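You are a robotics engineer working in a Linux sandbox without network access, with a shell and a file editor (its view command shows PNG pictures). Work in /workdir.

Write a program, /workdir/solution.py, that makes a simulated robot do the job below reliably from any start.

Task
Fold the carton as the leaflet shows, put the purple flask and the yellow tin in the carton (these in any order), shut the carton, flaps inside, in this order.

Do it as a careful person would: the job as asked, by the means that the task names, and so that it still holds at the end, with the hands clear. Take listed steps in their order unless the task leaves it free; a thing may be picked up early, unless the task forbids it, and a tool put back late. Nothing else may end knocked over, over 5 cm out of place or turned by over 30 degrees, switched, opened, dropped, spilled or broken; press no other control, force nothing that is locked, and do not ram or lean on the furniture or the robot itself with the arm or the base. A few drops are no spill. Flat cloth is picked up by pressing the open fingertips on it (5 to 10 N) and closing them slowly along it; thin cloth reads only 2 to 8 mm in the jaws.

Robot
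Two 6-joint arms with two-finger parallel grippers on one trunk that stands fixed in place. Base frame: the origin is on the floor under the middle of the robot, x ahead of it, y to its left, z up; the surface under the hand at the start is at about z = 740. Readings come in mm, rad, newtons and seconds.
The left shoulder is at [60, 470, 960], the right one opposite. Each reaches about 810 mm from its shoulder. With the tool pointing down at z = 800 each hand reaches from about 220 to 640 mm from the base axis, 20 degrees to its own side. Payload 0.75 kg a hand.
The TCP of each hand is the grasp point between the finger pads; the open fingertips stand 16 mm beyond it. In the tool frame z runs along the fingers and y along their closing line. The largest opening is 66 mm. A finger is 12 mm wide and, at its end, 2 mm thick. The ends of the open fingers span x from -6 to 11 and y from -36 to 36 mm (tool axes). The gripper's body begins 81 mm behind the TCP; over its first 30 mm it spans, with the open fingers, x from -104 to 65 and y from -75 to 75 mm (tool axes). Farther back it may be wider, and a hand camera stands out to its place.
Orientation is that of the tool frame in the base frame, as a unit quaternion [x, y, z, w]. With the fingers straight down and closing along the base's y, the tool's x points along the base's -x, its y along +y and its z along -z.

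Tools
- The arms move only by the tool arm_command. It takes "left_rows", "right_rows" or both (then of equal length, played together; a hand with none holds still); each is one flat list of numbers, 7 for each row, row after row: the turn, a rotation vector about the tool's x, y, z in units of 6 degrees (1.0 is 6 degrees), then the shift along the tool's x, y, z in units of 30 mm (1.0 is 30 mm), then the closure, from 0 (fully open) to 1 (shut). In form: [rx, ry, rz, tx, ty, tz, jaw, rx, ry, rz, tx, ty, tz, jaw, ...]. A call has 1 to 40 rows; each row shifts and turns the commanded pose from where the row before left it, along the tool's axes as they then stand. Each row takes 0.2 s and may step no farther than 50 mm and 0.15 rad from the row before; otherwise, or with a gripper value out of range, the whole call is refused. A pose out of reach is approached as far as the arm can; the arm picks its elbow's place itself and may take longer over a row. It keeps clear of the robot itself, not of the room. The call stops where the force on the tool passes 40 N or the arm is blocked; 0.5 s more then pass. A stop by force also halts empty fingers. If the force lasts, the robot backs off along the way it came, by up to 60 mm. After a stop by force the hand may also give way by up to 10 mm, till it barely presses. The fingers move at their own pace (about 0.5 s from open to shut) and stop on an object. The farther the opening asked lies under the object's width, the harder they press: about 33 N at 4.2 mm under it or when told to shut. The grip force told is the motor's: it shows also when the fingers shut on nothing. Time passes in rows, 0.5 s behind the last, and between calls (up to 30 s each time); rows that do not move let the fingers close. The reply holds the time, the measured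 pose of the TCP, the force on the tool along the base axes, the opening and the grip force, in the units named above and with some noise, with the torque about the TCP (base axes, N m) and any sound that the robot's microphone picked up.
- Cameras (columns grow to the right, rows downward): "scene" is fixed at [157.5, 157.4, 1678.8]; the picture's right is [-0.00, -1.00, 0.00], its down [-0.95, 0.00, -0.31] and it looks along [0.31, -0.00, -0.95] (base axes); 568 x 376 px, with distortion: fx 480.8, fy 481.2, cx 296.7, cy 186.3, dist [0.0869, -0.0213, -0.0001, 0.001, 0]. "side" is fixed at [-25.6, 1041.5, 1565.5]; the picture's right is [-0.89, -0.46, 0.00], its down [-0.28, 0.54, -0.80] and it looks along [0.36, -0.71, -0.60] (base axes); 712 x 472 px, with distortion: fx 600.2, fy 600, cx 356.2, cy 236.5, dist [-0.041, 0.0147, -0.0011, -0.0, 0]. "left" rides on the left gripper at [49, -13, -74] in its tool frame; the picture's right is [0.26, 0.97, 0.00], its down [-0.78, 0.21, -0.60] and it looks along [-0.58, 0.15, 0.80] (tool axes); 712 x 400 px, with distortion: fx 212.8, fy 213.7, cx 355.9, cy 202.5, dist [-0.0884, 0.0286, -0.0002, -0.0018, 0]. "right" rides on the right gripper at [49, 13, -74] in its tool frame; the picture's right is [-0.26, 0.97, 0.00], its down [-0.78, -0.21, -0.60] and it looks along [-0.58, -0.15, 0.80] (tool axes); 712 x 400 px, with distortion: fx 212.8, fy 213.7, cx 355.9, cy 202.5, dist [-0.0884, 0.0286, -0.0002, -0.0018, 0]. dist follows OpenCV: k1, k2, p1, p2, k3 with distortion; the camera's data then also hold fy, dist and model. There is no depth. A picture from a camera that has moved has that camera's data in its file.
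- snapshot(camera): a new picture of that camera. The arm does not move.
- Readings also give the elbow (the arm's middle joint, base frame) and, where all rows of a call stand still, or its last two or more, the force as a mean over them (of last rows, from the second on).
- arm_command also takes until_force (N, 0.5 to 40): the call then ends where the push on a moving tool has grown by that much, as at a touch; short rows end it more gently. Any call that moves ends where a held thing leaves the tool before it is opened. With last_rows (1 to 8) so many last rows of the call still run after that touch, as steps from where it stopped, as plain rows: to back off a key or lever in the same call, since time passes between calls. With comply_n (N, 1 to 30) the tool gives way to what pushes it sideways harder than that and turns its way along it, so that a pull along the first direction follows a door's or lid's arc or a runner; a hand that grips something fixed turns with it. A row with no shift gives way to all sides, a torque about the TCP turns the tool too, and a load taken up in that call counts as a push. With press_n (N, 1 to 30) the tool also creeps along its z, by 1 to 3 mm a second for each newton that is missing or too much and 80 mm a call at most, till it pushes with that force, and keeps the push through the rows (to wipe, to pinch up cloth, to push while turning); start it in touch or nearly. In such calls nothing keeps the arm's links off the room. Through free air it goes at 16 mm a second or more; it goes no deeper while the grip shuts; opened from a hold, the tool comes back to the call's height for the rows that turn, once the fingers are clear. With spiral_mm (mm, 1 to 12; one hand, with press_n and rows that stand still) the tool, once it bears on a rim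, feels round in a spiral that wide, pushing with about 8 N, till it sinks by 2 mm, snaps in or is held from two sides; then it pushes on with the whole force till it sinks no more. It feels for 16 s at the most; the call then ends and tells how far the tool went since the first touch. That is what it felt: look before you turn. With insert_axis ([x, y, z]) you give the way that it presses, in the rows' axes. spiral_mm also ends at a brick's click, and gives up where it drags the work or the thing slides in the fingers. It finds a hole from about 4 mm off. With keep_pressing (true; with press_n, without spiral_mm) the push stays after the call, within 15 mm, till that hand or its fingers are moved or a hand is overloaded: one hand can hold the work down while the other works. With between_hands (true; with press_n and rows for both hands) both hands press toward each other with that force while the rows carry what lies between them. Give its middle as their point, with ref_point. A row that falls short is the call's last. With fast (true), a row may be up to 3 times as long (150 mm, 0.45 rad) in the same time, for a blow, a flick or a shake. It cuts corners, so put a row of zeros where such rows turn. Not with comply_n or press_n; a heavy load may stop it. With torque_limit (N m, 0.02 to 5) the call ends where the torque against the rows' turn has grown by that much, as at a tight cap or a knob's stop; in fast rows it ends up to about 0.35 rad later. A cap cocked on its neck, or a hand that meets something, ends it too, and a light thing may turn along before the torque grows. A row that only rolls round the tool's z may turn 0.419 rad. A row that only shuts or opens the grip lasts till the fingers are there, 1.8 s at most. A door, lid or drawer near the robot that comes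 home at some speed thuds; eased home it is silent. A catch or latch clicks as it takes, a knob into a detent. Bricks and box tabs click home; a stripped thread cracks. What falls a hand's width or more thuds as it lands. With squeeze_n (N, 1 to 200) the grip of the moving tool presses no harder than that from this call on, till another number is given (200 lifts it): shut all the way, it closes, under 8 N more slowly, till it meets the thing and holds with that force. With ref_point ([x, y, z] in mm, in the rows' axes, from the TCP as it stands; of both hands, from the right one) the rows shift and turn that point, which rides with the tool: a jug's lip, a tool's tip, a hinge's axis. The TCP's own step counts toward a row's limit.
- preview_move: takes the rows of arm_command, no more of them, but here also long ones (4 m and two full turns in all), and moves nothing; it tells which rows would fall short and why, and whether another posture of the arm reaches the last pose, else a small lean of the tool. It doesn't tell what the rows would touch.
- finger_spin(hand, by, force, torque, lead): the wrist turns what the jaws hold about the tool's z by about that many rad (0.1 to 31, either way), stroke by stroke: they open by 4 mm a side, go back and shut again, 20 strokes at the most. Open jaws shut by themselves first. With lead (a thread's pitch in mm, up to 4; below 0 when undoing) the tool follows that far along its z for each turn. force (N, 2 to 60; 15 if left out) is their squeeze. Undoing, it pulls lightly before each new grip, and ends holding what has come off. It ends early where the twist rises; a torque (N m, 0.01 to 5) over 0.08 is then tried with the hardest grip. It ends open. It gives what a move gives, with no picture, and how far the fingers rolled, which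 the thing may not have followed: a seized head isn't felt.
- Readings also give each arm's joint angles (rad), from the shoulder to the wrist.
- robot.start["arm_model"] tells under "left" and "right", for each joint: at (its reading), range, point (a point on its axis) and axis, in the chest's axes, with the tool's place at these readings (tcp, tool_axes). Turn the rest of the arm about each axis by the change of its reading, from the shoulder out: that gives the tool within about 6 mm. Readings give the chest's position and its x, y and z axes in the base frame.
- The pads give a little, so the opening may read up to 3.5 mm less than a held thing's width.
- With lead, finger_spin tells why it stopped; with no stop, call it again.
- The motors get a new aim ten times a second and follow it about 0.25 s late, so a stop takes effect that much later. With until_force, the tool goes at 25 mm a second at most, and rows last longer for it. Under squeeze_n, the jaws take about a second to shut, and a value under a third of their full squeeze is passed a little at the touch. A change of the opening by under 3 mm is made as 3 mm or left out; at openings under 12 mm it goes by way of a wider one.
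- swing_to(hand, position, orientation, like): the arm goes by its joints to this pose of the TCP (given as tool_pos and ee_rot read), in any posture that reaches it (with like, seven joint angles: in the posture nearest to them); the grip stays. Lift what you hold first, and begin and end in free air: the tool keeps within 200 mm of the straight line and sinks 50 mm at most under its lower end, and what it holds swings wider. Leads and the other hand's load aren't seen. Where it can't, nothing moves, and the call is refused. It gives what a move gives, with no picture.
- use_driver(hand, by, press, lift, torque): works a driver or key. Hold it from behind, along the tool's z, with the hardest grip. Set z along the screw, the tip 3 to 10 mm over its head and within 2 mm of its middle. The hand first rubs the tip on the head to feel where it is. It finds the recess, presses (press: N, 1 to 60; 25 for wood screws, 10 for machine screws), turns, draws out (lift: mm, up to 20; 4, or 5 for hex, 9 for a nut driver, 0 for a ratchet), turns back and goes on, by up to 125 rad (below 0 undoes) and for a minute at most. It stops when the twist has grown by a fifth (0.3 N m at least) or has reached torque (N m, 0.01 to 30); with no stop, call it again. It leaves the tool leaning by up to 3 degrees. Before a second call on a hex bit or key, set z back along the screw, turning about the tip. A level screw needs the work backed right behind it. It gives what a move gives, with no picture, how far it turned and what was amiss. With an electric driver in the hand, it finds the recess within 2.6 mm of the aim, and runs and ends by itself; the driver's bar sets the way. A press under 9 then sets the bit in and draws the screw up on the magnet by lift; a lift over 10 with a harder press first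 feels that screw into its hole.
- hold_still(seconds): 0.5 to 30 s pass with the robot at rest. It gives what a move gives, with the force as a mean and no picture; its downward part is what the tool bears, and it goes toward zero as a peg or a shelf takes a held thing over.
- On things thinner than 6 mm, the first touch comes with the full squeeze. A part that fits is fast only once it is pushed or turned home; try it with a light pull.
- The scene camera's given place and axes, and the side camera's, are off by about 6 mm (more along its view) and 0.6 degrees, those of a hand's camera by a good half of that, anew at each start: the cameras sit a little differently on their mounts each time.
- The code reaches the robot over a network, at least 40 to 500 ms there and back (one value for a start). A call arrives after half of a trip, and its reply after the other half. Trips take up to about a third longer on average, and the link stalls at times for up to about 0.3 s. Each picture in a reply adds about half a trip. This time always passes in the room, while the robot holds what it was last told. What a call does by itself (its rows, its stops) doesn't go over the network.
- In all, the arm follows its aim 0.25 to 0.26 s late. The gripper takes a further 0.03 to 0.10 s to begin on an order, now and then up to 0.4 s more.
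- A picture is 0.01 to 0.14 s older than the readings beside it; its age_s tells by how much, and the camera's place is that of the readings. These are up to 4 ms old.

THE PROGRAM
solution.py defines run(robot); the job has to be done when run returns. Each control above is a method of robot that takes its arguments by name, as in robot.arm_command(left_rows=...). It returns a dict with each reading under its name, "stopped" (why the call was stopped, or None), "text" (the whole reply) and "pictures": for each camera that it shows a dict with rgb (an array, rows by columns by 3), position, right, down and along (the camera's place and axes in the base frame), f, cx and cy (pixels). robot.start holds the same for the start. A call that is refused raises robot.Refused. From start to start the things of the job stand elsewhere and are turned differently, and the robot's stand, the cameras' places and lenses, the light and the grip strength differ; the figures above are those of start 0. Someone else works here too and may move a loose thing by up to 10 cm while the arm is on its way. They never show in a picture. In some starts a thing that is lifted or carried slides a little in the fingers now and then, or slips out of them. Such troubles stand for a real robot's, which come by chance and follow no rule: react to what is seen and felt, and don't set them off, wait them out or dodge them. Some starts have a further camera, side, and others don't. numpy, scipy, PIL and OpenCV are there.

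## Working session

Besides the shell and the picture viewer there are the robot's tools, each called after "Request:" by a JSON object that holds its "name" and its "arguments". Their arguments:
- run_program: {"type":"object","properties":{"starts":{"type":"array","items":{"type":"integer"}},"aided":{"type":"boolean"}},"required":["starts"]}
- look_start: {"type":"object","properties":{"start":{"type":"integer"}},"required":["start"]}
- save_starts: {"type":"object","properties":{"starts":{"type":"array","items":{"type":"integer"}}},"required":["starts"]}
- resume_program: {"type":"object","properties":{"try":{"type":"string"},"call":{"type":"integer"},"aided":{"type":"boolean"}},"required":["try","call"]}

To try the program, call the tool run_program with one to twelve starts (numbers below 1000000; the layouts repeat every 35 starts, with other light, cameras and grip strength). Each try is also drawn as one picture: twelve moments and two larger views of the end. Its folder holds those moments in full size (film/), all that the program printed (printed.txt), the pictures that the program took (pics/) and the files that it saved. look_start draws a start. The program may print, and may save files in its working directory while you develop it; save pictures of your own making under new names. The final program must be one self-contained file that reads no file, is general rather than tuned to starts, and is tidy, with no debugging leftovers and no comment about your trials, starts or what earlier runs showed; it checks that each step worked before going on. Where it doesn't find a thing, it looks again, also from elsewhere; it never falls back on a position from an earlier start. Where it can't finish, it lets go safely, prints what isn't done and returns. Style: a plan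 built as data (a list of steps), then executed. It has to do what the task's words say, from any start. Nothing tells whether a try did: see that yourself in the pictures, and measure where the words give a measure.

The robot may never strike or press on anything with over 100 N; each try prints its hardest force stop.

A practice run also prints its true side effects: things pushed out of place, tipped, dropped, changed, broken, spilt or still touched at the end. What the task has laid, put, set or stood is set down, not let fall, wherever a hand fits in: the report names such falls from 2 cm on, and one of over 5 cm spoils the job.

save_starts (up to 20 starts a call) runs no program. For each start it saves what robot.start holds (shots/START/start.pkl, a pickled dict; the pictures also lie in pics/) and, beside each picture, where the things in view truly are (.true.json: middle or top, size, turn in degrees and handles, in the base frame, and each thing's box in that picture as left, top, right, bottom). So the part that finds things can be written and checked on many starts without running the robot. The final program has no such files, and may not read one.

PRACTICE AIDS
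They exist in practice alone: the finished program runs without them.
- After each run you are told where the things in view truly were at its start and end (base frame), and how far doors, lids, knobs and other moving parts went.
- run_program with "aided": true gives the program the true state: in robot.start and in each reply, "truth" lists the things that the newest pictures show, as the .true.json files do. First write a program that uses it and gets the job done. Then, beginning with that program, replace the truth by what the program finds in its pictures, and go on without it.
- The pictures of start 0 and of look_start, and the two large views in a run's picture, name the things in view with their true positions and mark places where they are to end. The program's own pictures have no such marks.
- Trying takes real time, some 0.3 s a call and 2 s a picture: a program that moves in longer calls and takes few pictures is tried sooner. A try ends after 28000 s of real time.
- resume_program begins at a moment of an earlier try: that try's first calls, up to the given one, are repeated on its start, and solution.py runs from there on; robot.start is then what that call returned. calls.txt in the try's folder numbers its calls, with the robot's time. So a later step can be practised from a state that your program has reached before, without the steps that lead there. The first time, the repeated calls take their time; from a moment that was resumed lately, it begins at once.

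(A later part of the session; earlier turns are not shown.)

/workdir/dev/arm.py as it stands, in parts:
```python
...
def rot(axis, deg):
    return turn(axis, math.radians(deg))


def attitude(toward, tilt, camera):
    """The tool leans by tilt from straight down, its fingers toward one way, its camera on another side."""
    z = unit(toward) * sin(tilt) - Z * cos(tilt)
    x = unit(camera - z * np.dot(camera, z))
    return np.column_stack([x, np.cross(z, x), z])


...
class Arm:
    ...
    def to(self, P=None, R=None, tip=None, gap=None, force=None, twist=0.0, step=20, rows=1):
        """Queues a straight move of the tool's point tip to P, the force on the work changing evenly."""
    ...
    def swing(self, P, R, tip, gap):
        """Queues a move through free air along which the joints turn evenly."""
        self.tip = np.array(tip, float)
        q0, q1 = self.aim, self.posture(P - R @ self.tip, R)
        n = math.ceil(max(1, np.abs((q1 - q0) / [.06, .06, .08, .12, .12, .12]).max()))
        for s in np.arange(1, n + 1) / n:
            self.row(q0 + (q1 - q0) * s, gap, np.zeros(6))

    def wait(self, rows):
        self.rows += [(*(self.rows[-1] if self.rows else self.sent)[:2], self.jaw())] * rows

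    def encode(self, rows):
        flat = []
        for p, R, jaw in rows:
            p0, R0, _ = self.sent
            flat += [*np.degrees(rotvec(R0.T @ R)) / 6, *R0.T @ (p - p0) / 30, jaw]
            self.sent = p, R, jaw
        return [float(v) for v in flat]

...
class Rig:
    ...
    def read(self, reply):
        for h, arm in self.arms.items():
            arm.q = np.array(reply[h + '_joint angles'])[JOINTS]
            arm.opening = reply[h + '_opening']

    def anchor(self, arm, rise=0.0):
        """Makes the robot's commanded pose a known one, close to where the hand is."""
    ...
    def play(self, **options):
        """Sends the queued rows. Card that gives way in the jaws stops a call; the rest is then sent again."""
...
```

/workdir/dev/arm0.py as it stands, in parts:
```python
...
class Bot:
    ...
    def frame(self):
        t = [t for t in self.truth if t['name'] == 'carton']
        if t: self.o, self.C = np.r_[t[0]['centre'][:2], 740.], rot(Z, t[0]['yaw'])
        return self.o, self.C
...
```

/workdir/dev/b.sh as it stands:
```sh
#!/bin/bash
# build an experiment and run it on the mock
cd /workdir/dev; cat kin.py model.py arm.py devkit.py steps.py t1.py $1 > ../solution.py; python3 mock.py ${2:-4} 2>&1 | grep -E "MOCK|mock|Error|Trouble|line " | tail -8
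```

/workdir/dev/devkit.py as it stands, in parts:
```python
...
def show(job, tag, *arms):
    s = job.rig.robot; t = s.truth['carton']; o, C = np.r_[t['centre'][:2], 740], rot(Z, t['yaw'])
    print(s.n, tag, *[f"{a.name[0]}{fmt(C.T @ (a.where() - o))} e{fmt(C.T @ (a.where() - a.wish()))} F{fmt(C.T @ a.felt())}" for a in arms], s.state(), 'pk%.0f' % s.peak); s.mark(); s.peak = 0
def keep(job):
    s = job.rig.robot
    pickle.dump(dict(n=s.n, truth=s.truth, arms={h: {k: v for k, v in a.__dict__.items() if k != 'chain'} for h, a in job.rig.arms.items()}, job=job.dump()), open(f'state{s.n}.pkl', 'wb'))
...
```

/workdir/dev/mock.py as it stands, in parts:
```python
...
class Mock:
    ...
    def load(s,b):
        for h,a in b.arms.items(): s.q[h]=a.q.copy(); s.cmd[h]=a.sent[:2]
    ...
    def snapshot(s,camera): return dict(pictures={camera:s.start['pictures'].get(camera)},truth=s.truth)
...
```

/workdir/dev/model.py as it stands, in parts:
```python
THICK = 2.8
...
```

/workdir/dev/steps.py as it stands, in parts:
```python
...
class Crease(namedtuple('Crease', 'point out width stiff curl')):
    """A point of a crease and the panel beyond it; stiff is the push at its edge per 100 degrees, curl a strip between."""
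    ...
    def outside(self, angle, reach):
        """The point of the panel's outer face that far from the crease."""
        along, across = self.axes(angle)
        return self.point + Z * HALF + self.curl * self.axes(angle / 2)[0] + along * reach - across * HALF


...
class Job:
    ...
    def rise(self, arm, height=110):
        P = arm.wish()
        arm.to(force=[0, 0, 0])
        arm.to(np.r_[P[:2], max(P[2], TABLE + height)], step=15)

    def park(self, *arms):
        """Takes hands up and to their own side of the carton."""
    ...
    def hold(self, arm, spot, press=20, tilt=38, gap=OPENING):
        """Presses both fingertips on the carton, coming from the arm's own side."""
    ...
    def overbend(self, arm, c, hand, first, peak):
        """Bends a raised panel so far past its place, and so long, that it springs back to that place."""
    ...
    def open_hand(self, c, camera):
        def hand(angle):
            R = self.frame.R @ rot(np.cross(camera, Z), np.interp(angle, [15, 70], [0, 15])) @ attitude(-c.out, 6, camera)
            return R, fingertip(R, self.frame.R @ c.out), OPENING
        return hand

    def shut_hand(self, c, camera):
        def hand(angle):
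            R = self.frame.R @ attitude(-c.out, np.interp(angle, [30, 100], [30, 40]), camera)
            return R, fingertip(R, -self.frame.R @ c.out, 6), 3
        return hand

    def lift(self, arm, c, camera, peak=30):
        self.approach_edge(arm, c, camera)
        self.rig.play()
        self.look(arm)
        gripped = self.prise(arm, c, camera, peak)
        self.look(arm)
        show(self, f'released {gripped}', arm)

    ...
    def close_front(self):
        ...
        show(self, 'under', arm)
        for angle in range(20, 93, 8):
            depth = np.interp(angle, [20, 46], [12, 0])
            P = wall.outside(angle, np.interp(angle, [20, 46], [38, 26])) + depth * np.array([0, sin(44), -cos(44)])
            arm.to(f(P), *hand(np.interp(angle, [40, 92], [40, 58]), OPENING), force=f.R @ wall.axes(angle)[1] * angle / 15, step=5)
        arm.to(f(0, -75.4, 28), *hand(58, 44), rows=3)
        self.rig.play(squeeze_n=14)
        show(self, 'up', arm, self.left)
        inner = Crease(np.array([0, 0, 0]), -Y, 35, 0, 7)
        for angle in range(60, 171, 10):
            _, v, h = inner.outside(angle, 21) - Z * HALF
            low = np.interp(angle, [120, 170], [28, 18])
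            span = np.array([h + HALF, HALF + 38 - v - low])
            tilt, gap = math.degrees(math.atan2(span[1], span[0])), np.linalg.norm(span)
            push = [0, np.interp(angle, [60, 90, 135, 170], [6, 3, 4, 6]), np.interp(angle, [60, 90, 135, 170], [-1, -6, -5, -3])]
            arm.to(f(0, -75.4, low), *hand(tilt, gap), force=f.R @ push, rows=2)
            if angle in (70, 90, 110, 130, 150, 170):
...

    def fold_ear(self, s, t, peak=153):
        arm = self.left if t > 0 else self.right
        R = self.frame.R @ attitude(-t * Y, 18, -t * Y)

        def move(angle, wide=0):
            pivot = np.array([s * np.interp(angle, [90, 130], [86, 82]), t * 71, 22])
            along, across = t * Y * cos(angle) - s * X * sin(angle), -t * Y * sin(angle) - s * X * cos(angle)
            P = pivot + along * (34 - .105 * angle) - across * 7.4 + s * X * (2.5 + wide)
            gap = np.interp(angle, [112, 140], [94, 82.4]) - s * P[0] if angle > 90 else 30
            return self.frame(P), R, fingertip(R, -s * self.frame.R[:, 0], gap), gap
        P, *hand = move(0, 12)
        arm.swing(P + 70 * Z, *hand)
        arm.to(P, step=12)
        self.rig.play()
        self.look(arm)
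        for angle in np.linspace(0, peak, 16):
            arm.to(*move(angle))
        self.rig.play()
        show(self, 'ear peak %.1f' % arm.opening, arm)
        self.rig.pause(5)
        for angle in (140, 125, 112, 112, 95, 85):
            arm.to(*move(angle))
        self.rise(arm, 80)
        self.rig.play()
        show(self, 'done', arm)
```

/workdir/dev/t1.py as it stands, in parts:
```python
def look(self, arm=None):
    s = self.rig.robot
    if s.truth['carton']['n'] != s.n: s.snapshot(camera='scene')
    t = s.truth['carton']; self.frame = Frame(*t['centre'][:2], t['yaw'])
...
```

```bash
cd /workdir; python3 - <<'E'
s=open('dev/steps.py').read()
a=s.index("        inner = Crease(np.array([0, 0, 0]), -Y, 35, 0, 7)"); b=s.index("    def fold_ear")
s=s[:a]+'''        for low, tilt, gap, push, down in ((28, 44, 37, 5, 2), (28, 26, 31, 3, 7), (27, 10, 29, 3, 9), (22, 0, 29, 3, 9), (14, -3, 29, 4, 7), (6, -3, 29, 4, 3)):
            arm.to(f(0, -75.4 - max(-tilt, 0) * .5, low), *hand(tilt, gap), force=f.R @ [0, push, -down], rows=4)
            self.rig.play(squeeze_n=200)
            show(self, f'roll t{tilt:.0f} op{arm.opening:.1f}/{gap:.1f}', arm)
        for gap in (20, 14, 10):
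            arm.to(f(0, -76.5, 6), *hand(-3, gap), force=f.R @ [0, 3, -1], rows=3)
            arm.wait(2)
            self.rig.play()
            show(self, f'shut op{arm.opening:.1f}/{gap}', arm)
        arm.bite = 9
        arm.wait(6)
        self.rig.play()
        show(self, f'hard op{arm.opening:.1f}', arm)
        self.rig.robot.snapshot(camera='right'); keep(self)
        arm.bite = 0
        for gap in (14, 20, 50):
            arm.to(gap=gap, force=[0, 0, 0], rows=3)
            self.rig.play()
            show(self, f'open op{arm.opening:.1f}', arm)
        arm.to(f(0, -95, 14))
        arm.to(f(0, -100, 70))
        self.rig.play()
        show(self, 'done', arm)

'''+s[b:]
open('dev/steps.py','w').write(s)
E
cat > dev/s1.py <<'E'
RESUME = (26, 57)
def script(job, rig, s, L, R):
    f = job.frame
    L.to(force=[0,0,0]); L.to(f(0, 20, 20)); L.to(f(0, 40, 20), gap=26); L.to(f(0, 40, THICK), step=4); L.to(force=-20 * Z); rig.play()
    job.close_front(); job.park(R); rig.play(); job.park(L); rig.play(); s.snapshot(camera='scene'); show(job, 'end'); keep(job)
E
dev/b.sh s1.py
```

```text
mock time 43.8
```

Request:
{"name": "resume_program", "arguments": {"try": "026_start4", "call": 57, "aided": true}}

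```text
start 4: the program ran to its end; ended at 291 s after 23 calls; force stops 0; side effects: none; picture: runs/030_start4/film.png
truly, at the start (base frame, mm): carton middle [344.0, -38.0, 741.0], turned 6.0 degrees; purple flask middle [524.0, 21.0, 753.0], turned 123.0 degrees; carton inside top [344.0, -36.0, 743.0], turned 6.0 degrees; yellow tin middle [525.0, -186.0, 753.0], turned -146.0 degrees; carton lid middle [324.0, 142.0, 741.0], turned to 0.0 degrees (shut 90.0, open 0.0); carton back wall middle [334.0, 55.0, 741.0], turned to -0.0 degrees (shut 90.0, open 0.0); carton right lid wing middle [414.0, 155.0, 741.0], turned to 0.0 degrees (shut 90.0, open 0.0); carton left lid wing middle [233.0, 135.0, 741.0], turned to 0.0 degrees (shut 90.0, open 0.0); carton right back ear middle [434.0, 65.0, 741.0], turned to 0.0 degrees (shut 90.0, open 0.0); carton lid flap middle [314.0, 225.0, 741.0], turned to 0.0 degrees (shut 90.0, open 0.0); carton inner wall middle [360.0, -175.0, 741.0], turned to 0.0 degrees (shut 90.0, open 0.0); carton left back ear middle [234.0, 43.0, 741.0], turned to 0.0 degrees (shut 90.0, open 0.0); carton wall top middle [357.0, -153.0, 741.0], turned to 0.0 degrees (shut 90.0, open 0.0); carton front wall middle [355.0, -130.0, 741.0], turned to -0.0 degrees (shut 90.0, open 0.0); carton left front ear middle [255.0, -143.0, 741.0], turned to 0.0 degrees (shut 90.0, open 0.0); battery cell middle [350.0, -372.0, 752.0], turned -90.0 degrees
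truly, at the end (base frame, mm): carton middle [352.0, -47.0, 741.0], turned 4.0 degrees; purple flask middle [524.0, 21.0, 753.0], turned 123.0 degrees; carton inside top [351.0, -45.0, 743.0], turned 4.0 degrees; yellow tin middle [525.0, -186.0, 753.0], turned -146.0 degrees; carton lid middle [339.0, 134.0, 742.0], turned to -0.0 degrees (shut 90.0, open 0.0); battery cell middle [350.0, -372.0, 752.0], turned -90.0 degrees; carton wall top middle [356.0, -117.0, 780.0], turned to 80.7 degrees (shut 90.0, open 0.0); carton lid flap middle [333.0, 218.0, 742.0], turned to 0.0 degrees (shut 90.0, open 0.0); carton front wall middle [357.0, -121.0, 761.0], turned to 89.3 degrees (shut 90.0, open 0.0); carton left front ear middle [298.0, -121.0, 761.0], turned to 89.5 degrees (shut 90.0, open 0.0); carton inner wall middle [356.0, -114.0, 762.0], turned to 98.1 degrees (shut 90.0, open 0.0); carton left lid wing middle [248.0, 131.0, 742.0], turned to -0.0 degrees (shut 90.0, open 0.0); carton right lid wing middle [430.0, 143.0, 742.0], turned to 0.0 degrees (shut 90.0, open 0.0); large gear middle [225.0, -365.0, 752.0], turned 90.0 degrees; carton left back ear middle [282.0, 31.0, 761.0], turned to 56.7 degrees (shut 90.0, open 0.0); carton back wall middle [345.0, 46.0, 742.0], turned to 0.0 degrees (shut 90.0, open 0.0)
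truly, parts that move: carton lid turns from 90 (shut) to 0 (open) degrees: 0 at the start, -0.3 to 0 on the way, -0 at the end; carton back wall turns from 90 (shut) to 0 (open) degrees: -0 at the start, -0 to 1.5 on the way, 0 at the end; carton right lid wing turns from 90 (shut) to 0 (open) degrees: 0 at the start, 0 to 0 on the way, 0 at the end; carton left lid wing turns from 90 (shut) to 0 (open) degrees: 0 at the start, 0 to 0 on the way, -0 at the end; carton right back ear turns from 90 (shut) to 0 (open) degrees: 0 at the start, 0 to 84.4 on the way, 84.3 at the end; carton lid flap turns from 90 (shut) to 0 (open) degrees: 0 at the start, 0 to 0 on the way, 0 at the end; carton inner wall turns from 90 (shut) to 0 (open) degrees: 0 at the start, 0 to 106.8 on the way, 98.1 at the end; carton left back ear turns from 90 (shut) to 0 (open) degrees: 0 at the start, 0 to 56.8 on the way, 56.7 at the end
60 under r(1.7 -112.8 -0.2) e(0.9 -2.7 -1.2) F(0.8 5.3 -0.4) C349,-50,741 y3 t0  pk21
61 up r(-2.6 -76.5 27.9) e(-2.3 2.9 -0.1) F(-0.8 1.7 0.9) l(1.3 40.7 2.5) e(1.5 4.7 -0.3) F(2.1 -9.0 -24.6) C350,-49,741 y3 t0 fear+=93 fear-=95 front=90 top=60 pk21
62 roll t44 op38.8/37.0 r(-1.7 -77.3 27.9) e(-1.5 2.1 -0.1) F(-1.5 0.5 0.2) C350,-49,741 y3 t0 fear+=91 fear-=93 top=61 pk22
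63 roll t26 op30.4/31.0 r(-1.5 -78.3 25.3) e(-1.3 1.1 -2.7) F(-0.4 0.9 -3.6) C350,-49,741 y3 t0 side+=89 side-=89 front=87 top=91 inner=6 pk21
64 roll t10 op29.8/29.0 r(-1.7 -77.7 25.4) e(-1.5 1.7 -1.6) F(-1.0 -0.5 -4.8) C350,-49,741 y3 t0 side+=90 side-=92 fear+=93 fear-=95 front=90 top=98 inner=14 pk21
65 roll t0 op29.4/29.0 r(-2.4 -77.5 20.4) e(-2.2 1.9 -1.6) F(0.9 1.9 -8.2) C350,-49,741 y3 t0 inner=36 pk22
66 roll t-3 op28.3/29.0 r(-3.9 -76.3 12.2) e(-3.7 4.6 -1.8) F(0.2 0.4 -3.3) C350,-49,741 y3 t0 fear+=92 fear-=93 inner=47 pk22
67 roll t-3 op28.3/29.0 r(-2.1 -76.4 7.2) e(-1.9 4.5 1.2) F(2.0 3.3 -6.6) C350,-49,741 y3 t0 inner=50 pk23
68 shut op22.6/20 r(-0.8 -76.1 7.7) e(-0.6 4.4 1.7) F(-0.6 -1.0 -0.1) C350,-49,742 y3 t0 side-=90 fear+=89 fear-=89 top=94 inner=63 pk23
69 shut op15.0/14 r(-0.9 -77.2 8.5) e(-0.6 4.3 2.5) F(-0.7 -0.3 -0.5) C350,-48,741 y3 t0 side+=88 side-=88 top=74 inner=96 pk22
   ! 70 stopped in row 4 (right hand): the held thing left the tool; the commanded pose is now the measured one
71 shut op8.9/10 r(-1.6 -76.3 11.9) e(1.0 5.1 5.9) F(-0.1 1.3 -4.8) C351,-48,743 y4 t1 inner=106 pk15
72 hard op8.4 r(-2.3 -75.6 12.5) e(1.3 5.8 6.5) F(-0.8 0.6 -4.0) C352,-48,743 y4 t1  pk13
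74 open op14.2 r(-0.1 -77.0 15.7) e(3.6 5.4 9.7) F(0.5 0.1 -10.1) C352,-47,741 y4 t0 top=80 inner=99 pk13
75 open op18.2 r(0.2 -78.1 14.9) e(4.0 4.3 8.9) F(0.2 0.7 -9.0) C352,-47,741 y4 t0  pk14
76 open op50.2 r(-0.2 -77.0 15.8) e(3.6 5.3 9.7) F(0.3 -0.2 -10.1) C352,-47,741 y4 t0  pk13
77 done r(-0.8 -103.1 80.0) e(3.3 2.8 9.9) F(0.7 0.6 -10.4) C352,-47,741 y4 t0  pk8
80 end C352,-47,741 y4 t0  pk14
```

```bash
cd /workdir; python3 - <<'E'
import pickle,numpy as np
L=pickle.load(open('/workdir/runs/030_start4/log.pkl','rb'))
for e in L:
    r=e['r']
    if e['n'] in (69,70): print(r['text']); print([k for k in r])
    if 'click' in r.get('text','') or 'sound' in r.get('text',''): print(e['n'],'SOUND')
E
python3 dev/sheet.py 30 '*' 2 712 90 999; cat runs/030_start4/calls.txt | tail -3
```

```text
clock: 270.7
left_tool_pos: [344.6, -1.2, 759.0]
left_ee_rot: [0.67, 0.674, -0.208, 0.232]
left_wrist_force: [2.5, -1.0, 22.0]
left_mean force: [2.23, -2.2, 22.29]
left_wrist_torque: [-0.05, 0.03, 0.03]
left_opening: 26.0
left_grasp_force: 0.1
left_joint angles: [0.904, 0.742, 0.0, 1.658, 1.068, 0.396, -1.599]
left_elbow: [212.0, 276.0, 1141.1]
right_tool_pos: [354.3, -117.8, 766.4]
right_ee_rot: [-0.034, 0.999, -0.007, -0.012]
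right_wrist_force: [7.3, 9.1, -4.4]
right_mean force: [7.31, 9.81, -4.26]
right_wrist_torque: [-0.23, 0.2, 0.11]
right_opening: 15.0
right_grasp_force: 7.3
right_joint angles: [0.871, 0.672, 0.0, 1.59, 0.01, 0.906, 0.796]
right_elbow: [209.9, -290.9, 1158.1]
right joints allow a turn about the tool's z of: [2.269, -3.84]
chest position: [-0.0, 0.1, 960.0]
chest axes: [[1.0, 0.0, 0.0003], [0.0, 1.0, 0.0], [-0.0003, 0.0, 1.0]]
['stopped', 'text', 'clock', 'left_tool_pos', 'left_ee_rot', 'left_wrist_force', 'left_mean force', 'left_wrist_torque', 'left_opening', 'left_grasp_force', 'left_joint angles', 'left_elbow', 'right_tool_pos', 'right_ee_rot', 'right_wrist_force', 'right_mean force', 'right_wrist_torque', 'right_opening', 'right_grasp_force', 'right_joint angles', 'right_elbow', "right joints allow a turn about the tool's z of", 'chest position', 'chest axes', 'truth', 'pictures']
clock: 272.5
left_tool_pos: [345.0, -1.6, 759.4]
left_ee_rot: [0.67, 0.672, -0.209, 0.235]
left_wrist_force: [3.9, -3.9, -1.0]
left_wrist_torque: [0.06, 0.03, -0.08]
left_opening: 26.0
left_grasp_force: 0.1
left_joint angles: [0.902, 0.742, 0.0, 1.658, 1.082, 0.396, -1.614]
left_elbow: [213.1, 275.9, 1141.1]
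right_tool_pos: [354.9, -120.3, 766.7]
right_ee_rot: [-0.035, 0.999, -0.009, -0.014]
right_wrist_force: [0.6, 0.1, 1.7]
right_wrist_torque: [0.07, -0.16, 0.05]
right_opening: 9.1
right_grasp_force: 6.7
right_joint angles: [0.867, 0.67, 0.0, 1.593, 0.01, 0.909, 0.789]
right_elbow: [211.2, -292.0, 1157.9]
right joints allow a turn about the tool's z of: [2.269, -3.84]
chest position: [0.1, 0.1, 960.0]
chest axes: [[1.0, 0.0, 0.0001], [0.0, 1.0, 0.0], [-0.0001, 0.0, 1.0]]
stopped in row 4 (right hand): the held thing left the tool; the commanded pose is now the measured one
['stopped', 'text', 'clock', 'left_tool_pos', 'left_ee_rot', 'left_wrist_force', 'left_wrist_torque', 'left_opening', 'left_grasp_force', 'left_joint angles', 'left_elbow', 'right_tool_pos', 'right_ee_rot', 'right_wrist_force', 'right_wrist_torque', 'right_opening', 'right_grasp_force', 'right_joint angles', 'right_elbow', "right joints allow a turn about the tool's z of", 'chest position', 'chest axes', 'stopped in row 4 (right hand)', 'truth', 'pictures']
['105_right.png', '113_scene.png']
78 285.3 s arm_command
79 290.6 s arm_command
80 290.7 s snapshot
```

View /workdir/tmp/s.png

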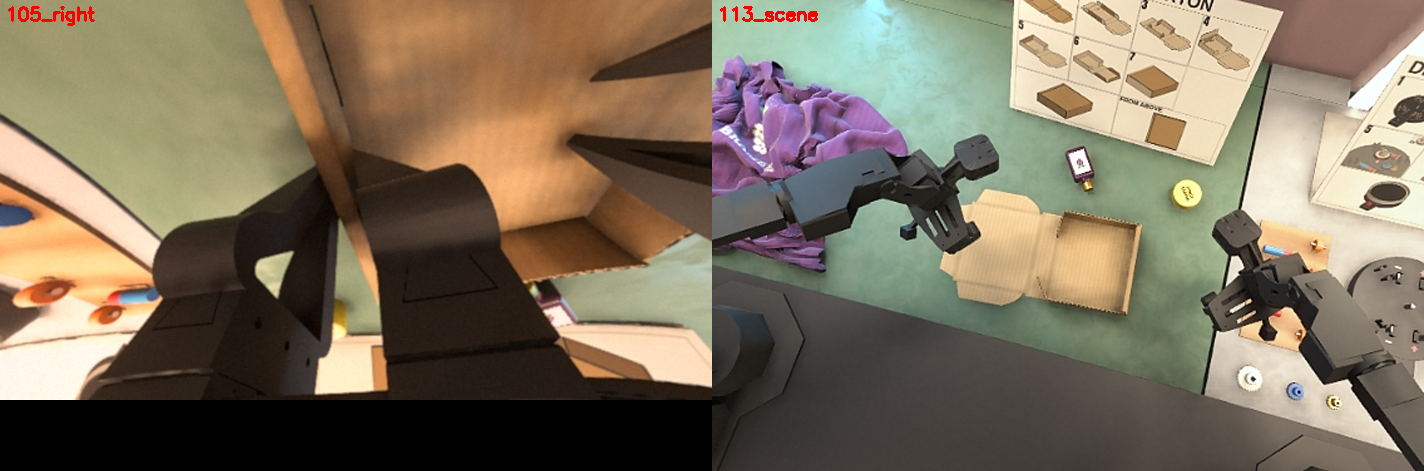

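```bash
cd /workdir; cat > dev/s1.py <<'E'
RESUME = (30, 80)
def script(job, rig, s, L, R):
    f = job.frame
    rig.anchor(L, 10); rig.anchor(R, 10); keep(job)
    Rm = f.R @ attitude(Y, 10, -Y)
    R.swing(f(0, -69, 90), Rm, [2.5, 0, 16], 60); R.to(f(0, -69, 48)); R.to(f(0, -69, 42), step=3); rig.play(); show(job, 'on', R)
    for F in (5, 10, 15, 20, 25):
        R.to(force=-F * Z); R.wait(2); rig.play(); show(job, f'F{F}', R); print(s.truth['top']['now'], s.truth['inner']['now'])
    job.rise(R); rig.play(); show(job, 'off', R); print(s.truth['top']['now'], s.truth['inner']['now'])
    job.park(R); rig.play(); keep(job)
E
dev/b.sh s1.py
```

```text
mock time 23.400000000000002
```

Request:
{"name": "resume_program", "arguments": {"try": "030_start4", "call": 80, "aided": true}}

```text
start 4: the program ran to its end; ended at 309 s after 11 calls; force stops 0; side effects: none; picture: runs/031_start4/film.png
truly, at the start (base frame, mm): carton middle [344.0, -38.0, 741.0], turned 6.0 degrees; purple flask middle [524.0, 21.0, 753.0], turned 123.0 degrees; carton inside top [344.0, -36.0, 743.0], turned 6.0 degrees; yellow tin middle [525.0, -186.0, 753.0], turned -146.0 degrees; carton lid middle [324.0, 142.0, 741.0], turned to 0.0 degrees (shut 90.0, open 0.0); carton back wall middle [334.0, 55.0, 741.0], turned to -0.0 degrees (shut 90.0, open 0.0); carton right lid wing middle [414.0, 155.0, 741.0], turned to 0.0 degrees (shut 90.0, open 0.0); carton left lid wing middle [233.0, 135.0, 741.0], turned to 0.0 degrees (shut 90.0, open 0.0); carton right back ear middle [434.0, 65.0, 741.0], turned to 0.0 degrees (shut 90.0, open 0.0); carton lid flap middle [314.0, 225.0, 741.0], turned to 0.0 degrees (shut 90.0, open 0.0); carton inner wall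 middle [360.0, -175.0, 741.0], turned to 0.0 degrees (shut 90.0, open 0.0); carton left back ear middle [234.0, 43.0, 741.0], turned to 0.0 degrees (shut 90.0, open 0.0); carton wall top middle [357.0, -153.0, 741.0], turned to 0.0 degrees (shut 90.0, open 0.0); carton front wall middle [355.0, -130.0, 741.0], turned to -0.0 degrees (shut 90.0, open 0.0); carton left front ear middle [255.0, -143.0, 741.0], turned to 0.0 degrees (shut 90.0, open 0.0); battery cell middle [350.0, -372.0, 752.0], turned -90.0 degrees
truly, at the end (base frame, mm): carton middle [351.0, -48.0, 742.0], turned 4.0 degrees; purple flask middle [524.0, 21.0, 753.0], turned 123.0 degrees; carton inside top [351.0, -46.0, 743.0], turned 4.0 degrees; yellow tin middle [525.0, -186.0, 753.0], turned -146.0 degrees; carton wall top middle [356.0, -119.0, 780.0], turned to 84.5 degrees (shut 90.0, open 0.0); battery cell middle [350.0, -372.0, 752.0], turned -90.0 degrees; carton front wall middle [356.0, -122.0, 761.0], turned to 89.2 degrees (shut 90.0, open 0.0); carton lid middle [337.0, 133.0, 742.0], turned to 0.3 degrees (shut 90.0, open 0.0); carton left front ear middle [298.0, -123.0, 761.0], turned to 89.5 degrees (shut 90.0, open 0.0); carton inner wall middle [356.0, -115.0, 761.0], turned to 94.4 degrees (shut 90.0, open 0.0); carton lid flap middle [331.0, 216.0, 742.0], turned to 0.0 degrees (shut 90.0, open 0.0); carton right front ear middle [415.0, -114.0, 761.0], turned to 89.5 degrees (shut 90.0, open 0.0); carton right lid wing middle [428.0, 142.0, 742.0], turned to 0.0 degrees (shut 90.0, open 0.0); carton left lid wing middle [246.0, 129.0, 742.0], turned to -0.0 degrees (shut 90.0, open 0.0); large gear middle [225.0, -365.0, 752.0], turned 90.0 degrees; carton left back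 ear middle [281.0, 30.0, 761.0], turned to 56.7 degrees (shut 90.0, open 0.0)
truly, parts that move: carton lid turns from 90 (shut) to 0 (open) degrees: 0 at the start, -0.3 to 0.3 on the way, 0.3 at the end; carton back wall turns from 90 (shut) to 0 (open) degrees: -0 at the start, -0.5 to 1.5 on the way, -0.3 at the end; carton right lid wing turns from 90 (shut) to 0 (open) degrees: 0 at the start, 0 to 0 on the way, 0 at the end; carton left lid wing turns from 90 (shut) to 0 (open) degrees: 0 at the start, 0 to 0 on the way, -0 at the end; carton right back ear turns from 90 (shut) to 0 (open) degrees: 0 at the start, 0 to 84.4 on the way, 84.3 at the end; carton lid flap turns from 90 (shut) to 0 (open) degrees: 0 at the start, 0 to 0 on the way, 0 at the end; carton inner wall turns from 90 (shut) to 0 (open) degrees: 0 at the start, 0 to 106.8 on the way, 94.4 at the end; carton left back ear turns from 90 (shut) to 0 (open) degrees: 0 at the start, 0 to 56.8 on the way, 56.7 at the end
84 on r(-0.3 -69.0 41.6) e(-0.3 -0.0 -0.4) F(0.4 0.3 -0.2) C352,-47,741 y4 t0  pk11
   ! 85 heard: click, click
85 F5 r(-0.7 -68.7 41.1) e(-0.7 0.3 -1.0) F(-0.4 -1.1 -3.2) C352,-47,741 y4 t0  pk12
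80.8 98.0
86 F10 r(-0.5 -69.0 41.0) e(-0.5 0.0 -1.0) F(-0.6 -0.9 -8.1) C352,-47,741 y4 t0  pk18
81.0 97.8
87 F15 r(0.3 -69.5 40.9) e(-0.7 -0.5 -1.1) F(-0.1 -0.2 -13.7) C351,-47,742 y4 t1  pk16
81.5 97.3
88 F20 r(0.3 -70.1 40.4) e(-0.7 -1.0 -1.6) F(-0.6 -0.4 -17.6) C351,-47,743 y4 t1 top=83 inner=96 pk26
82.6 96.2
89 F25 r(0.0 -70.8 40.3) e(-1.0 -1.7 -1.7) F(0.0 0.6 -23.4) C351,-47,745 y4 t3 top=84 inner=95 pk27
84.3 94.6
90 off r(2.2 -67.3 112.3) e(1.1 0.8 2.3) F(-0.1 0.6 -1.8) C351,-48,742 y4 t0  pk8
84.5 94.4
```

```bash
cd /workdir; cat >> dev/steps.py <<'E'

    def fold_wing(self, s, peak):
        arm, c = self.left, Crease(np.array([77 * s, 195, 0]), s * X, 29.5, 4.5, 0)
        self.lift(arm, c, -Y)
        self.overbend(arm, c, self.open_hand(c, -Y), 10, peak)

    def fold_flap(self, peak):
        arm, c = self.left, Crease(np.array([0, 250, 0]), Y, 30, 5, 0)
        self.lift(arm, c, -X)
        hand = self.shut_hand(c, -X)
        arm.to(self.frame(c.outside(0, c.width + 12) + 45 * Z))
        arm.to(self.frame(c.outside(0, c.width + 12) + 25 * Z), *hand(0))
        self.overbend(arm, c, hand, 10, peak)
E
cat > dev/s1.py <<'E'
RESUME = (31, 91)
def script(job, rig, s, L, R):
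    job.hold(R, (0, -5)); rig.play(); job.look()
    job.fold_ear(-1, 1); job.park(L); job.rise(R)
    job.hold(R, (0, 140), tilt=42); rig.play(); job.look(); keep(job)
    job.fold_wing(1, 135); job.fold_wing(-1, 135); keep(job)
    job.fold_flap(150)
    job.park(L, R); rig.play(); s.snapshot(camera='scene'); show(job, 'end'); keep(job)
E
dev/b.sh s1.py
```

```text
MOCK: joint jump left [-0.06  0.03  0.05  0.28 -0.03 -0.32] [ 0.55  0.29  2.35  0.8   0.39 -0.13]
MOCK: joint jump left [-0.06  0.01  0.05  0.27  0.02 -0.33] [ 0.49  0.3   2.4   1.08  0.41 -0.46]
mock time 137.4
```

```bash
cd /workdir; sed -i 's/arm.to(self.frame(c.outside(0, c.width + 12) + 25 \* Z), \*hand(0))/arm.swing(self.frame(c.outside(0, c.width + 12) + 40 * Z), *hand(0))/' dev/steps.py; dev/b.sh s1.py
```

```text
mock time 139.6
```

Request:
{"name": "resume_program", "arguments": {"try": "031_start4", "call": 91, "aided": true}}

```text
start 4: the program crashed; ended at 321 s after 3 calls; force stops 0; side effects: kit box is still touched; picture: runs/032_start4/film.png
truly, at the start (base frame, mm): carton middle [344.0, -38.0, 741.0], turned 6.0 degrees; purple flask middle [524.0, 21.0, 753.0], turned 123.0 degrees; carton inside top [344.0, -36.0, 743.0], turned 6.0 degrees; yellow tin middle [525.0, -186.0, 753.0], turned -146.0 degrees; carton lid middle [324.0, 142.0, 741.0], turned to 0.0 degrees (shut 90.0, open 0.0); carton back wall middle [334.0, 55.0, 741.0], turned to -0.0 degrees (shut 90.0, open 0.0); carton right lid wing middle [414.0, 155.0, 741.0], turned to 0.0 degrees (shut 90.0, open 0.0); carton left lid wing middle [233.0, 135.0, 741.0], turned to 0.0 degrees (shut 90.0, open 0.0); carton right back ear middle [434.0, 65.0, 741.0], turned to 0.0 degrees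 (shut 90.0, open 0.0); carton lid flap middle [314.0, 225.0, 741.0], turned to 0.0 degrees (shut 90.0, open 0.0); carton inner wall middle [360.0, -175.0, 741.0], turned to 0.0 degrees (shut 90.0, open 0.0); carton left back ear middle [234.0, 43.0, 741.0], turned to 0.0 degrees (shut 90.0, open 0.0); carton wall top middle [357.0, -153.0, 741.0], turned to 0.0 degrees (shut 90.0, open 0.0); carton front wall middle [355.0, -130.0, 741.0], turned to -0.0 degrees (shut 90.0, open 0.0); carton left front ear middle [255.0, -143.0, 741.0], turned to 0.0 degrees (shut 90.0, open 0.0); battery cell middle [350.0, -372.0, 752.0], turned -90.0 degrees
truly, at the end (base frame, mm): carton middle [351.0, -48.0, 741.0], turned 4.0 degrees; purple flask middle [524.0, 21.0, 753.0], turned 123.0 degrees; carton inside top [350.0, -47.0, 743.0], turned 4.0 degrees; yellow tin middle [525.0, -186.0, 753.0], turned -146.0 degrees; carton inner wall middle [356.0, -115.0, 761.0], turned to 94.4 degrees (shut 90.0, open 0.0); carton wall top middle [356.0, -119.0, 780.0], turned to 84.5 degrees (shut 90.0, open 0.0); carton front wall middle [356.0, -122.0, 761.0], turned to 89.2 degrees (shut 90.0, open 0.0); carton right side middle [432.0, -42.0, 761.0], turned to 88.4 degrees (shut 90.0, open 0.0); carton left side middle [269.0, -54.0, 761.0], turned to 88.4 degrees (shut 90.0, open 0.0); carton right front ear middle [414.0, -115.0, 761.0], turned to 89.4 degrees (shut 90.0, open 0.0); carton left front ear middle [297.0, -123.0, 761.0], turned to 89.4 degrees (shut 90.0, open 0.0); carton right back ear middle [405.0, 29.0, 761.0], turned to 84.3 degrees (shut 90.0, open 0.0); carton back wall middle [344.0, 45.0, 741.0], turned to 0.1 degrees (shut 90.0, open 0.0); carton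 left back ear middle [281.0, 29.0, 761.0], turned to 56.7 degrees (shut 90.0, open 0.0); carton left lid wing middle [246.0, 128.0, 742.0], turned to -0.0 degrees (shut 90.0, open 0.0); carton lid middle [337.0, 132.0, 742.0], turned to 0.1 degrees (shut 90.0, open 0.0)
truly, parts that move: carton lid turns from 90 (shut) to 0 (open) degrees: 0 at the start, 0 to 0.3 on the way, 0.1 at the end; carton back wall turns from 90 (shut) to 0 (open) degrees: -0 at the start, -0.5 to 0.1 on the way, 0.1 at the end; carton right lid wing turns from 90 (shut) to 0 (open) degrees: 0 at the start, 0 to 0 on the way, 0 at the end; carton left lid wing turns from 90 (shut) to 0 (open) degrees: 0 at the start, 0 to 0 on the way, -0 at the end; carton right back ear turns from 90 (shut) to 0 (open) degrees: 0 at the start, 0 to 84.3 on the way, 84.3 at the end; carton lid flap turns from 90 (shut) to 0 (open) degrees: 0 at the start, 0 to 0 on the way, 0 at the end; carton inner wall turns from 90 (shut) to 0 (open) degrees: 0 at the start, 0 to 98.1 on the way, 94.4 at the end; carton left back ear turns from 90 (shut) to 0 (open) degrees: 0 at the start, 0 to 56.7 on the way, 56.7 at the end
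   ! 94 left hand out of reach, approached as far as the arm can: row 24 (row 24: the arm would meet the robot's body; short by 4.0 mm and 0.0 rad)
Traceback (most recent call last):
  File "solution.py", line 632, in run
    script(job, rig, s, job.left, job.right)
    ~~~~~~^^^^^^^^^^^^^^^^^^^^^^^^^^^^^^^^^^
  File "solution.py", line 638, in script
    job.fold_ear(-1, 1); job.park(L); job.rise(R)
    ~~~~~~~~~~~~^^^^^^^
  File "solution.py", line 586, in fold_ear
    self.rig.play()
    ~~~~~~~~~~~~~^^
  File "solution.py", line 296, in play
    raise Trouble(f"a move was cut short: {reply['stopped'] or 'out of reach'}")
<run_path>.Trouble: a move was cut short: out of reach
```

```bash
cd /workdir; python3 - <<'E'
s=open('dev/steps.py').read()
s=s.replace("R = self.frame.R @ attitude(-t * Y, 18, -t * Y)\n","R = self.frame.R @ rot(Y, 6 * (s < 0)) @ attitude(-t * Y, 18, -t * Y)\n")
s=s.replace("if angle > 90 else 30","if angle > 90 else 20 + angle / 9")
open('dev/steps.py','w').write(s)
E
dev/b.sh s1.py; cat dev/mock.py
```

```text
mock time 139.20000000000002
"""contact-free stand-in for the robot: catches crashes and reach problems before a real try"""
import sys,pickle,glob,json,os,runpy,numpy as np
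from scipy.spatial.transform import Rotation as Rot
exec(open('/workdir/dev/kin.py').read())
class Mock:
    rig=None
    class Refused(Exception): pass
    def __init__(s,st):
        s.start=pickle.load(open(f'/workdir/shots/{st}/start.pkl','rb'))
        s.truth=json.load(open(f'/workdir/shots/{st}/pics/000_scene.true.json'))
        if isinstance(s.truth,dict): s.truth=s.truth['things']
        s.start['truth']=s.truth; s.start.setdefault('text','')
        s.ch={h:Chain(s.start['arm_model'][h],np.array([0,0,960.])) for h in('left','right')}
        s.q={h:np.array(s.start[h+'_joint angles'])[JOINTS] for h in s.ch}; s.cmd={h:s.ch[h].forward(s.q[h]) for h in s.ch}; s.t=0; s.jaw={h:0 for h in s.ch}
    def load(s,b):
        for h,a in b.arms.items(): s.q[h]=a.q.copy(); s.cmd[h]=a.sent[:2]
    def reply(s):
        r={k:v for k,v in s.start.items() if k not in('pictures','arm_model')}; r.update(text='',stopped=None,clock=s.t,pictures={})
        for h in s.ch:
            p,R=s.ch[h].forward(s.q[h]); r[h+'_joint angles']=np.insert(getattr(s.rig.arms[h],'aim',s.q[h]) if s.rig else s.q[h],2,0).tolist(); r[h+'_tool_pos']=p.tolist(); r[h+'_ee_rot']=Rot.from_matrix(R).as_quat().tolist(); r[h+'_opening']=s.rig.arms[h].gap if s.rig else 66
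        return r
    def swing_to(s,hand,position,orientation,like=None):
        s.cmd[hand]=(np.array(position),Rot.from_quat(orientation).as_matrix()); s.q[hand],e=s.ch[hand].inverse(*s.cmd[hand],np.array(like)[JOINTS] if like else s.q[hand]); s.t+=3; return s.reply()
    def arm_command(s,left_rows=None,right_rows=None,**kw):
        for h,rows in(('left',left_rows),('right',right_rows)):
            if rows is None: continue
            rows=np.reshape(rows,(-1,7)); assert len(rows)<=40; n=len(rows)
            for r in rows:
                p,R=s.cmd[h]; assert np.linalg.norm(r[:3])*np.radians(6)<=.15 and np.linalg.norm(r[3:6])*30<=50 and 0<=r[6]<=1,(h,r)
                s.cmd[h]=(p+R@r[3:6]*30,R@Rot.from_rotvec(np.radians(6)*r[:3]).as_matrix()); q,e=s.ch[h].inverse(*s.cmd[h],s.q[h]); s.jaw[h]=r[6]
                if e>1: print('MOCK: out of reach',h,q.round(2))
                if np.abs(q-s.q[h]).max()>.3: print('MOCK: joint jump',h,(q-s.q[h]).round(2),q.round(2))
                s.q[h]=q
        s.t+=.2*n+.8; return s.reply()
    def hold_still(s,seconds): s.t+=seconds; return s.reply()
    def snapshot(s,camera): return dict(pictures={camera:s.start['pictures'].get(camera)},truth=s.truth)
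if __name__=='__main__':
    os.makedirs('/workdir/tmp/mock',exist_ok=True); os.chdir('/workdir/tmp/mock')
    m=Mock(int(sys.argv[1])); runpy.run_path('/workdir/solution.py')['run'](m); print('mock time',m.t)
```

Request:
{"name": "resume_program", "arguments": {"try": "031_start4", "call": 91, "aided": true}}

```text
start 4: the program crashed; ended at 321 s after 3 calls; force stops 0; side effects: kit box is still touched; picture: runs/033_start4/film.png
truly, at the start (base frame, mm): carton middle [344.0, -38.0, 741.0], turned 6.0 degrees; purple flask middle [524.0, 21.0, 753.0], turned 123.0 degrees; carton inside top [344.0, -36.0, 743.0], turned 6.0 degrees; yellow tin middle [525.0, -186.0, 753.0], turned -146.0 degrees; carton lid middle [324.0, 142.0, 741.0], turned to 0.0 degrees (shut 90.0, open 0.0); carton back wall middle [334.0, 55.0, 741.0], turned to -0.0 degrees (shut 90.0, open 0.0); carton right lid wing middle [414.0, 155.0, 741.0], turned to 0.0 degrees (shut 90.0, open 0.0); carton left lid wing middle [233.0, 135.0, 741.0], turned to 0.0 degrees (shut 90.0, open 0.0); carton right back ear middle [434.0, 65.0, 741.0], turned to 0.0 degrees (shut 90.0, open 0.0); carton lid flap middle [314.0, 225.0, 741.0], turned to 0.0 degrees (shut 90.0, open 0.0); carton inner wall middle [360.0, -175.0, 741.0], turned to 0.0 degrees (shut 90.0, open 0.0); carton left back ear middle [234.0, 43.0, 741.0], turned to 0.0 degrees (shut 90.0, open 0.0); carton wall top middle [357.0, -153.0, 741.0], turned to 0.0 degrees (shut 90.0, open 0.0); carton front wall middle [355.0, -130.0, 741.0], turned to -0.0 degrees (shut 90.0, open 0.0); carton left front ear middle [255.0, -143.0, 741.0], turned to 0.0 degrees (shut 90.0, open 0.0); battery cell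 middle [350.0, -372.0, 752.0], turned -90.0 degrees
truly, at the end (base frame, mm): carton middle [351.0, -48.0, 741.0], turned 4.0 degrees; purple flask middle [524.0, 21.0, 753.0], turned 123.0 degrees; carton inside top [350.0, -47.0, 743.0], turned 4.0 degrees; yellow tin middle [525.0, -186.0, 753.0], turned -146.0 degrees; carton inner wall middle [356.0, -115.0, 761.0], turned to 94.4 degrees (shut 90.0, open 0.0); carton wall top middle [356.0, -119.0, 780.0], turned to 84.5 degrees (shut 90.0, open 0.0); carton front wall middle [356.0, -123.0, 761.0], turned to 89.2 degrees (shut 90.0, open 0.0); carton right side middle [432.0, -42.0, 761.0], turned to 88.4 degrees (shut 90.0, open 0.0); carton left side middle [269.0, -54.0, 761.0], turned to 88.4 degrees (shut 90.0, open 0.0); carton right front ear middle [414.0, -115.0, 761.0], turned to 89.4 degrees (shut 90.0, open 0.0); carton left back ear middle [281.0, 29.0, 761.0], turned to 56.7 degrees (shut 90.0, open 0.0); carton left front ear middle [297.0, -123.0, 761.0], turned to 89.4 degrees (shut 90.0, open 0.0); carton right back ear middle [405.0, 29.0, 761.0], turned to 84.3 degrees (shut 90.0, open 0.0); carton back wall middle [344.0, 45.0, 741.0], turned to 0.1 degrees (shut 90.0, open 0.0); carton left lid wing middle [246.0, 128.0, 742.0], turned to -0.0 degrees (shut 90.0, open 0.0); carton lid middle [337.0, 132.0, 742.0], turned to 0.1 degrees (shut 90.0, open 0.0)
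truly, parts that move: carton lid turns from 90 (shut) to 0 (open) degrees: 0 at the start, 0 to 0.3 on the way, 0.1 at the end; carton back wall turns from 90 (shut) to 0 (open) degrees: -0 at the start, -0.3 to 0.1 on the way, 0.1 at the end; carton right lid wing turns from 90 (shut) to 0 (open) degrees: 0 at the start, 0 to 0 on the way, 0 at the end; carton left lid wing turns from 90 (shut) to 0 (open) degrees: 0 at the start, 0 to 0 on the way, -0 at the end; carton right back ear turns from 90 (shut) to 0 (open) degrees: 0 at the start, 0 to 84.3 on the way, 84.3 at the end; carton lid flap turns from 90 (shut) to 0 (open) degrees: 0 at the start, 0 to 0 on the way, 0 at the end; carton inner wall turns from 90 (shut) to 0 (open) degrees: 0 at the start, 0 to 94.4 on the way, 94.4 at the end; carton left back ear turns from 90 (shut) to 0 (open) degrees: 0 at the start, 0 to 56.7 on the way, 56.7 at the end
   ! 94 left hand out of reach, approached as far as the arm can: row 25 (row 25: the arm would meet the robot's body; short by 9.0 mm and 0.0 rad)
Traceback (most recent call last):
  File "solution.py", line 632, in run
    script(job, rig, s, job.left, job.right)
    ~~~~~~^^^^^^^^^^^^^^^^^^^^^^^^^^^^^^^^^^
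  File "solution.py", line 638, in script
    job.fold_ear(-1, 1); job.park(L); job.rise(R)
    ~~~~~~~~~~~~^^^^^^^
  File "solution.py", line 586, in fold_ear
    self.rig.play()
    ~~~~~~~~~~~~~^^
  File "solution.py", line 296, in play
    raise Trouble(f"a move was cut short: {reply['stopped'] or 'out of reach'}")
<run_path>.Trouble: a move was cut short: out of reach
```

```bash
cd /workdir; cat > dev/s1.py <<'E'
RESUME = (31, 91)
def probe(rig, arm, P, R, tip, d):
    arm.swing(P + 100 * Z + 60 * X, R, tip, 66); n0 = len(arm.rows); arm.rows = arm.rows[::3] + arm.rows[-1:]; n0 = len(arm.rows); keep_ = arm.sent; aim = None
    rows = arm.rows + [(P + d * k - R @ tip, R, 0) for k in range(40 - n0)]
    flat = arm.encode(rows); arm.sent = keep_; arm.rows = []
    r = rig.robot.robot.preview_move(**{arm.name + '_rows': flat})
    m = re.search(r'rows? (\d+)[^\n]{0,90}', r['text'])
    return ((P + d * (int(m[1]) - 1 - n0)).round(), m[0][-70:]) if m else r['text'][:100]
def script(job, rig, s, L, R):
    if type(s.robot).__name__ == 'Mock': return
    tip = np.array([2.5, 0, 16]); aim = L.aim.copy()
    for y in (60, -40, 200):
        for name, Rm in (('ear', attitude(-Y, 18, -Y)), ('ear+6', rot(Y, 6) @ attitude(-Y, 18, -Y)), ('ear-10', rot(Y, -10) @ attitude(-Y, 18, -Y)), ('vert', attitude(-Y, 0, -Y))):
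            for z in (750, 775):
                L.aim = aim.copy(); print(y, name, z, probe(rig, L, np.array([280., y, z]), Rm, tip, -4 * X))
E
dev/b.sh s1.py
```

```text
mock time 0
```

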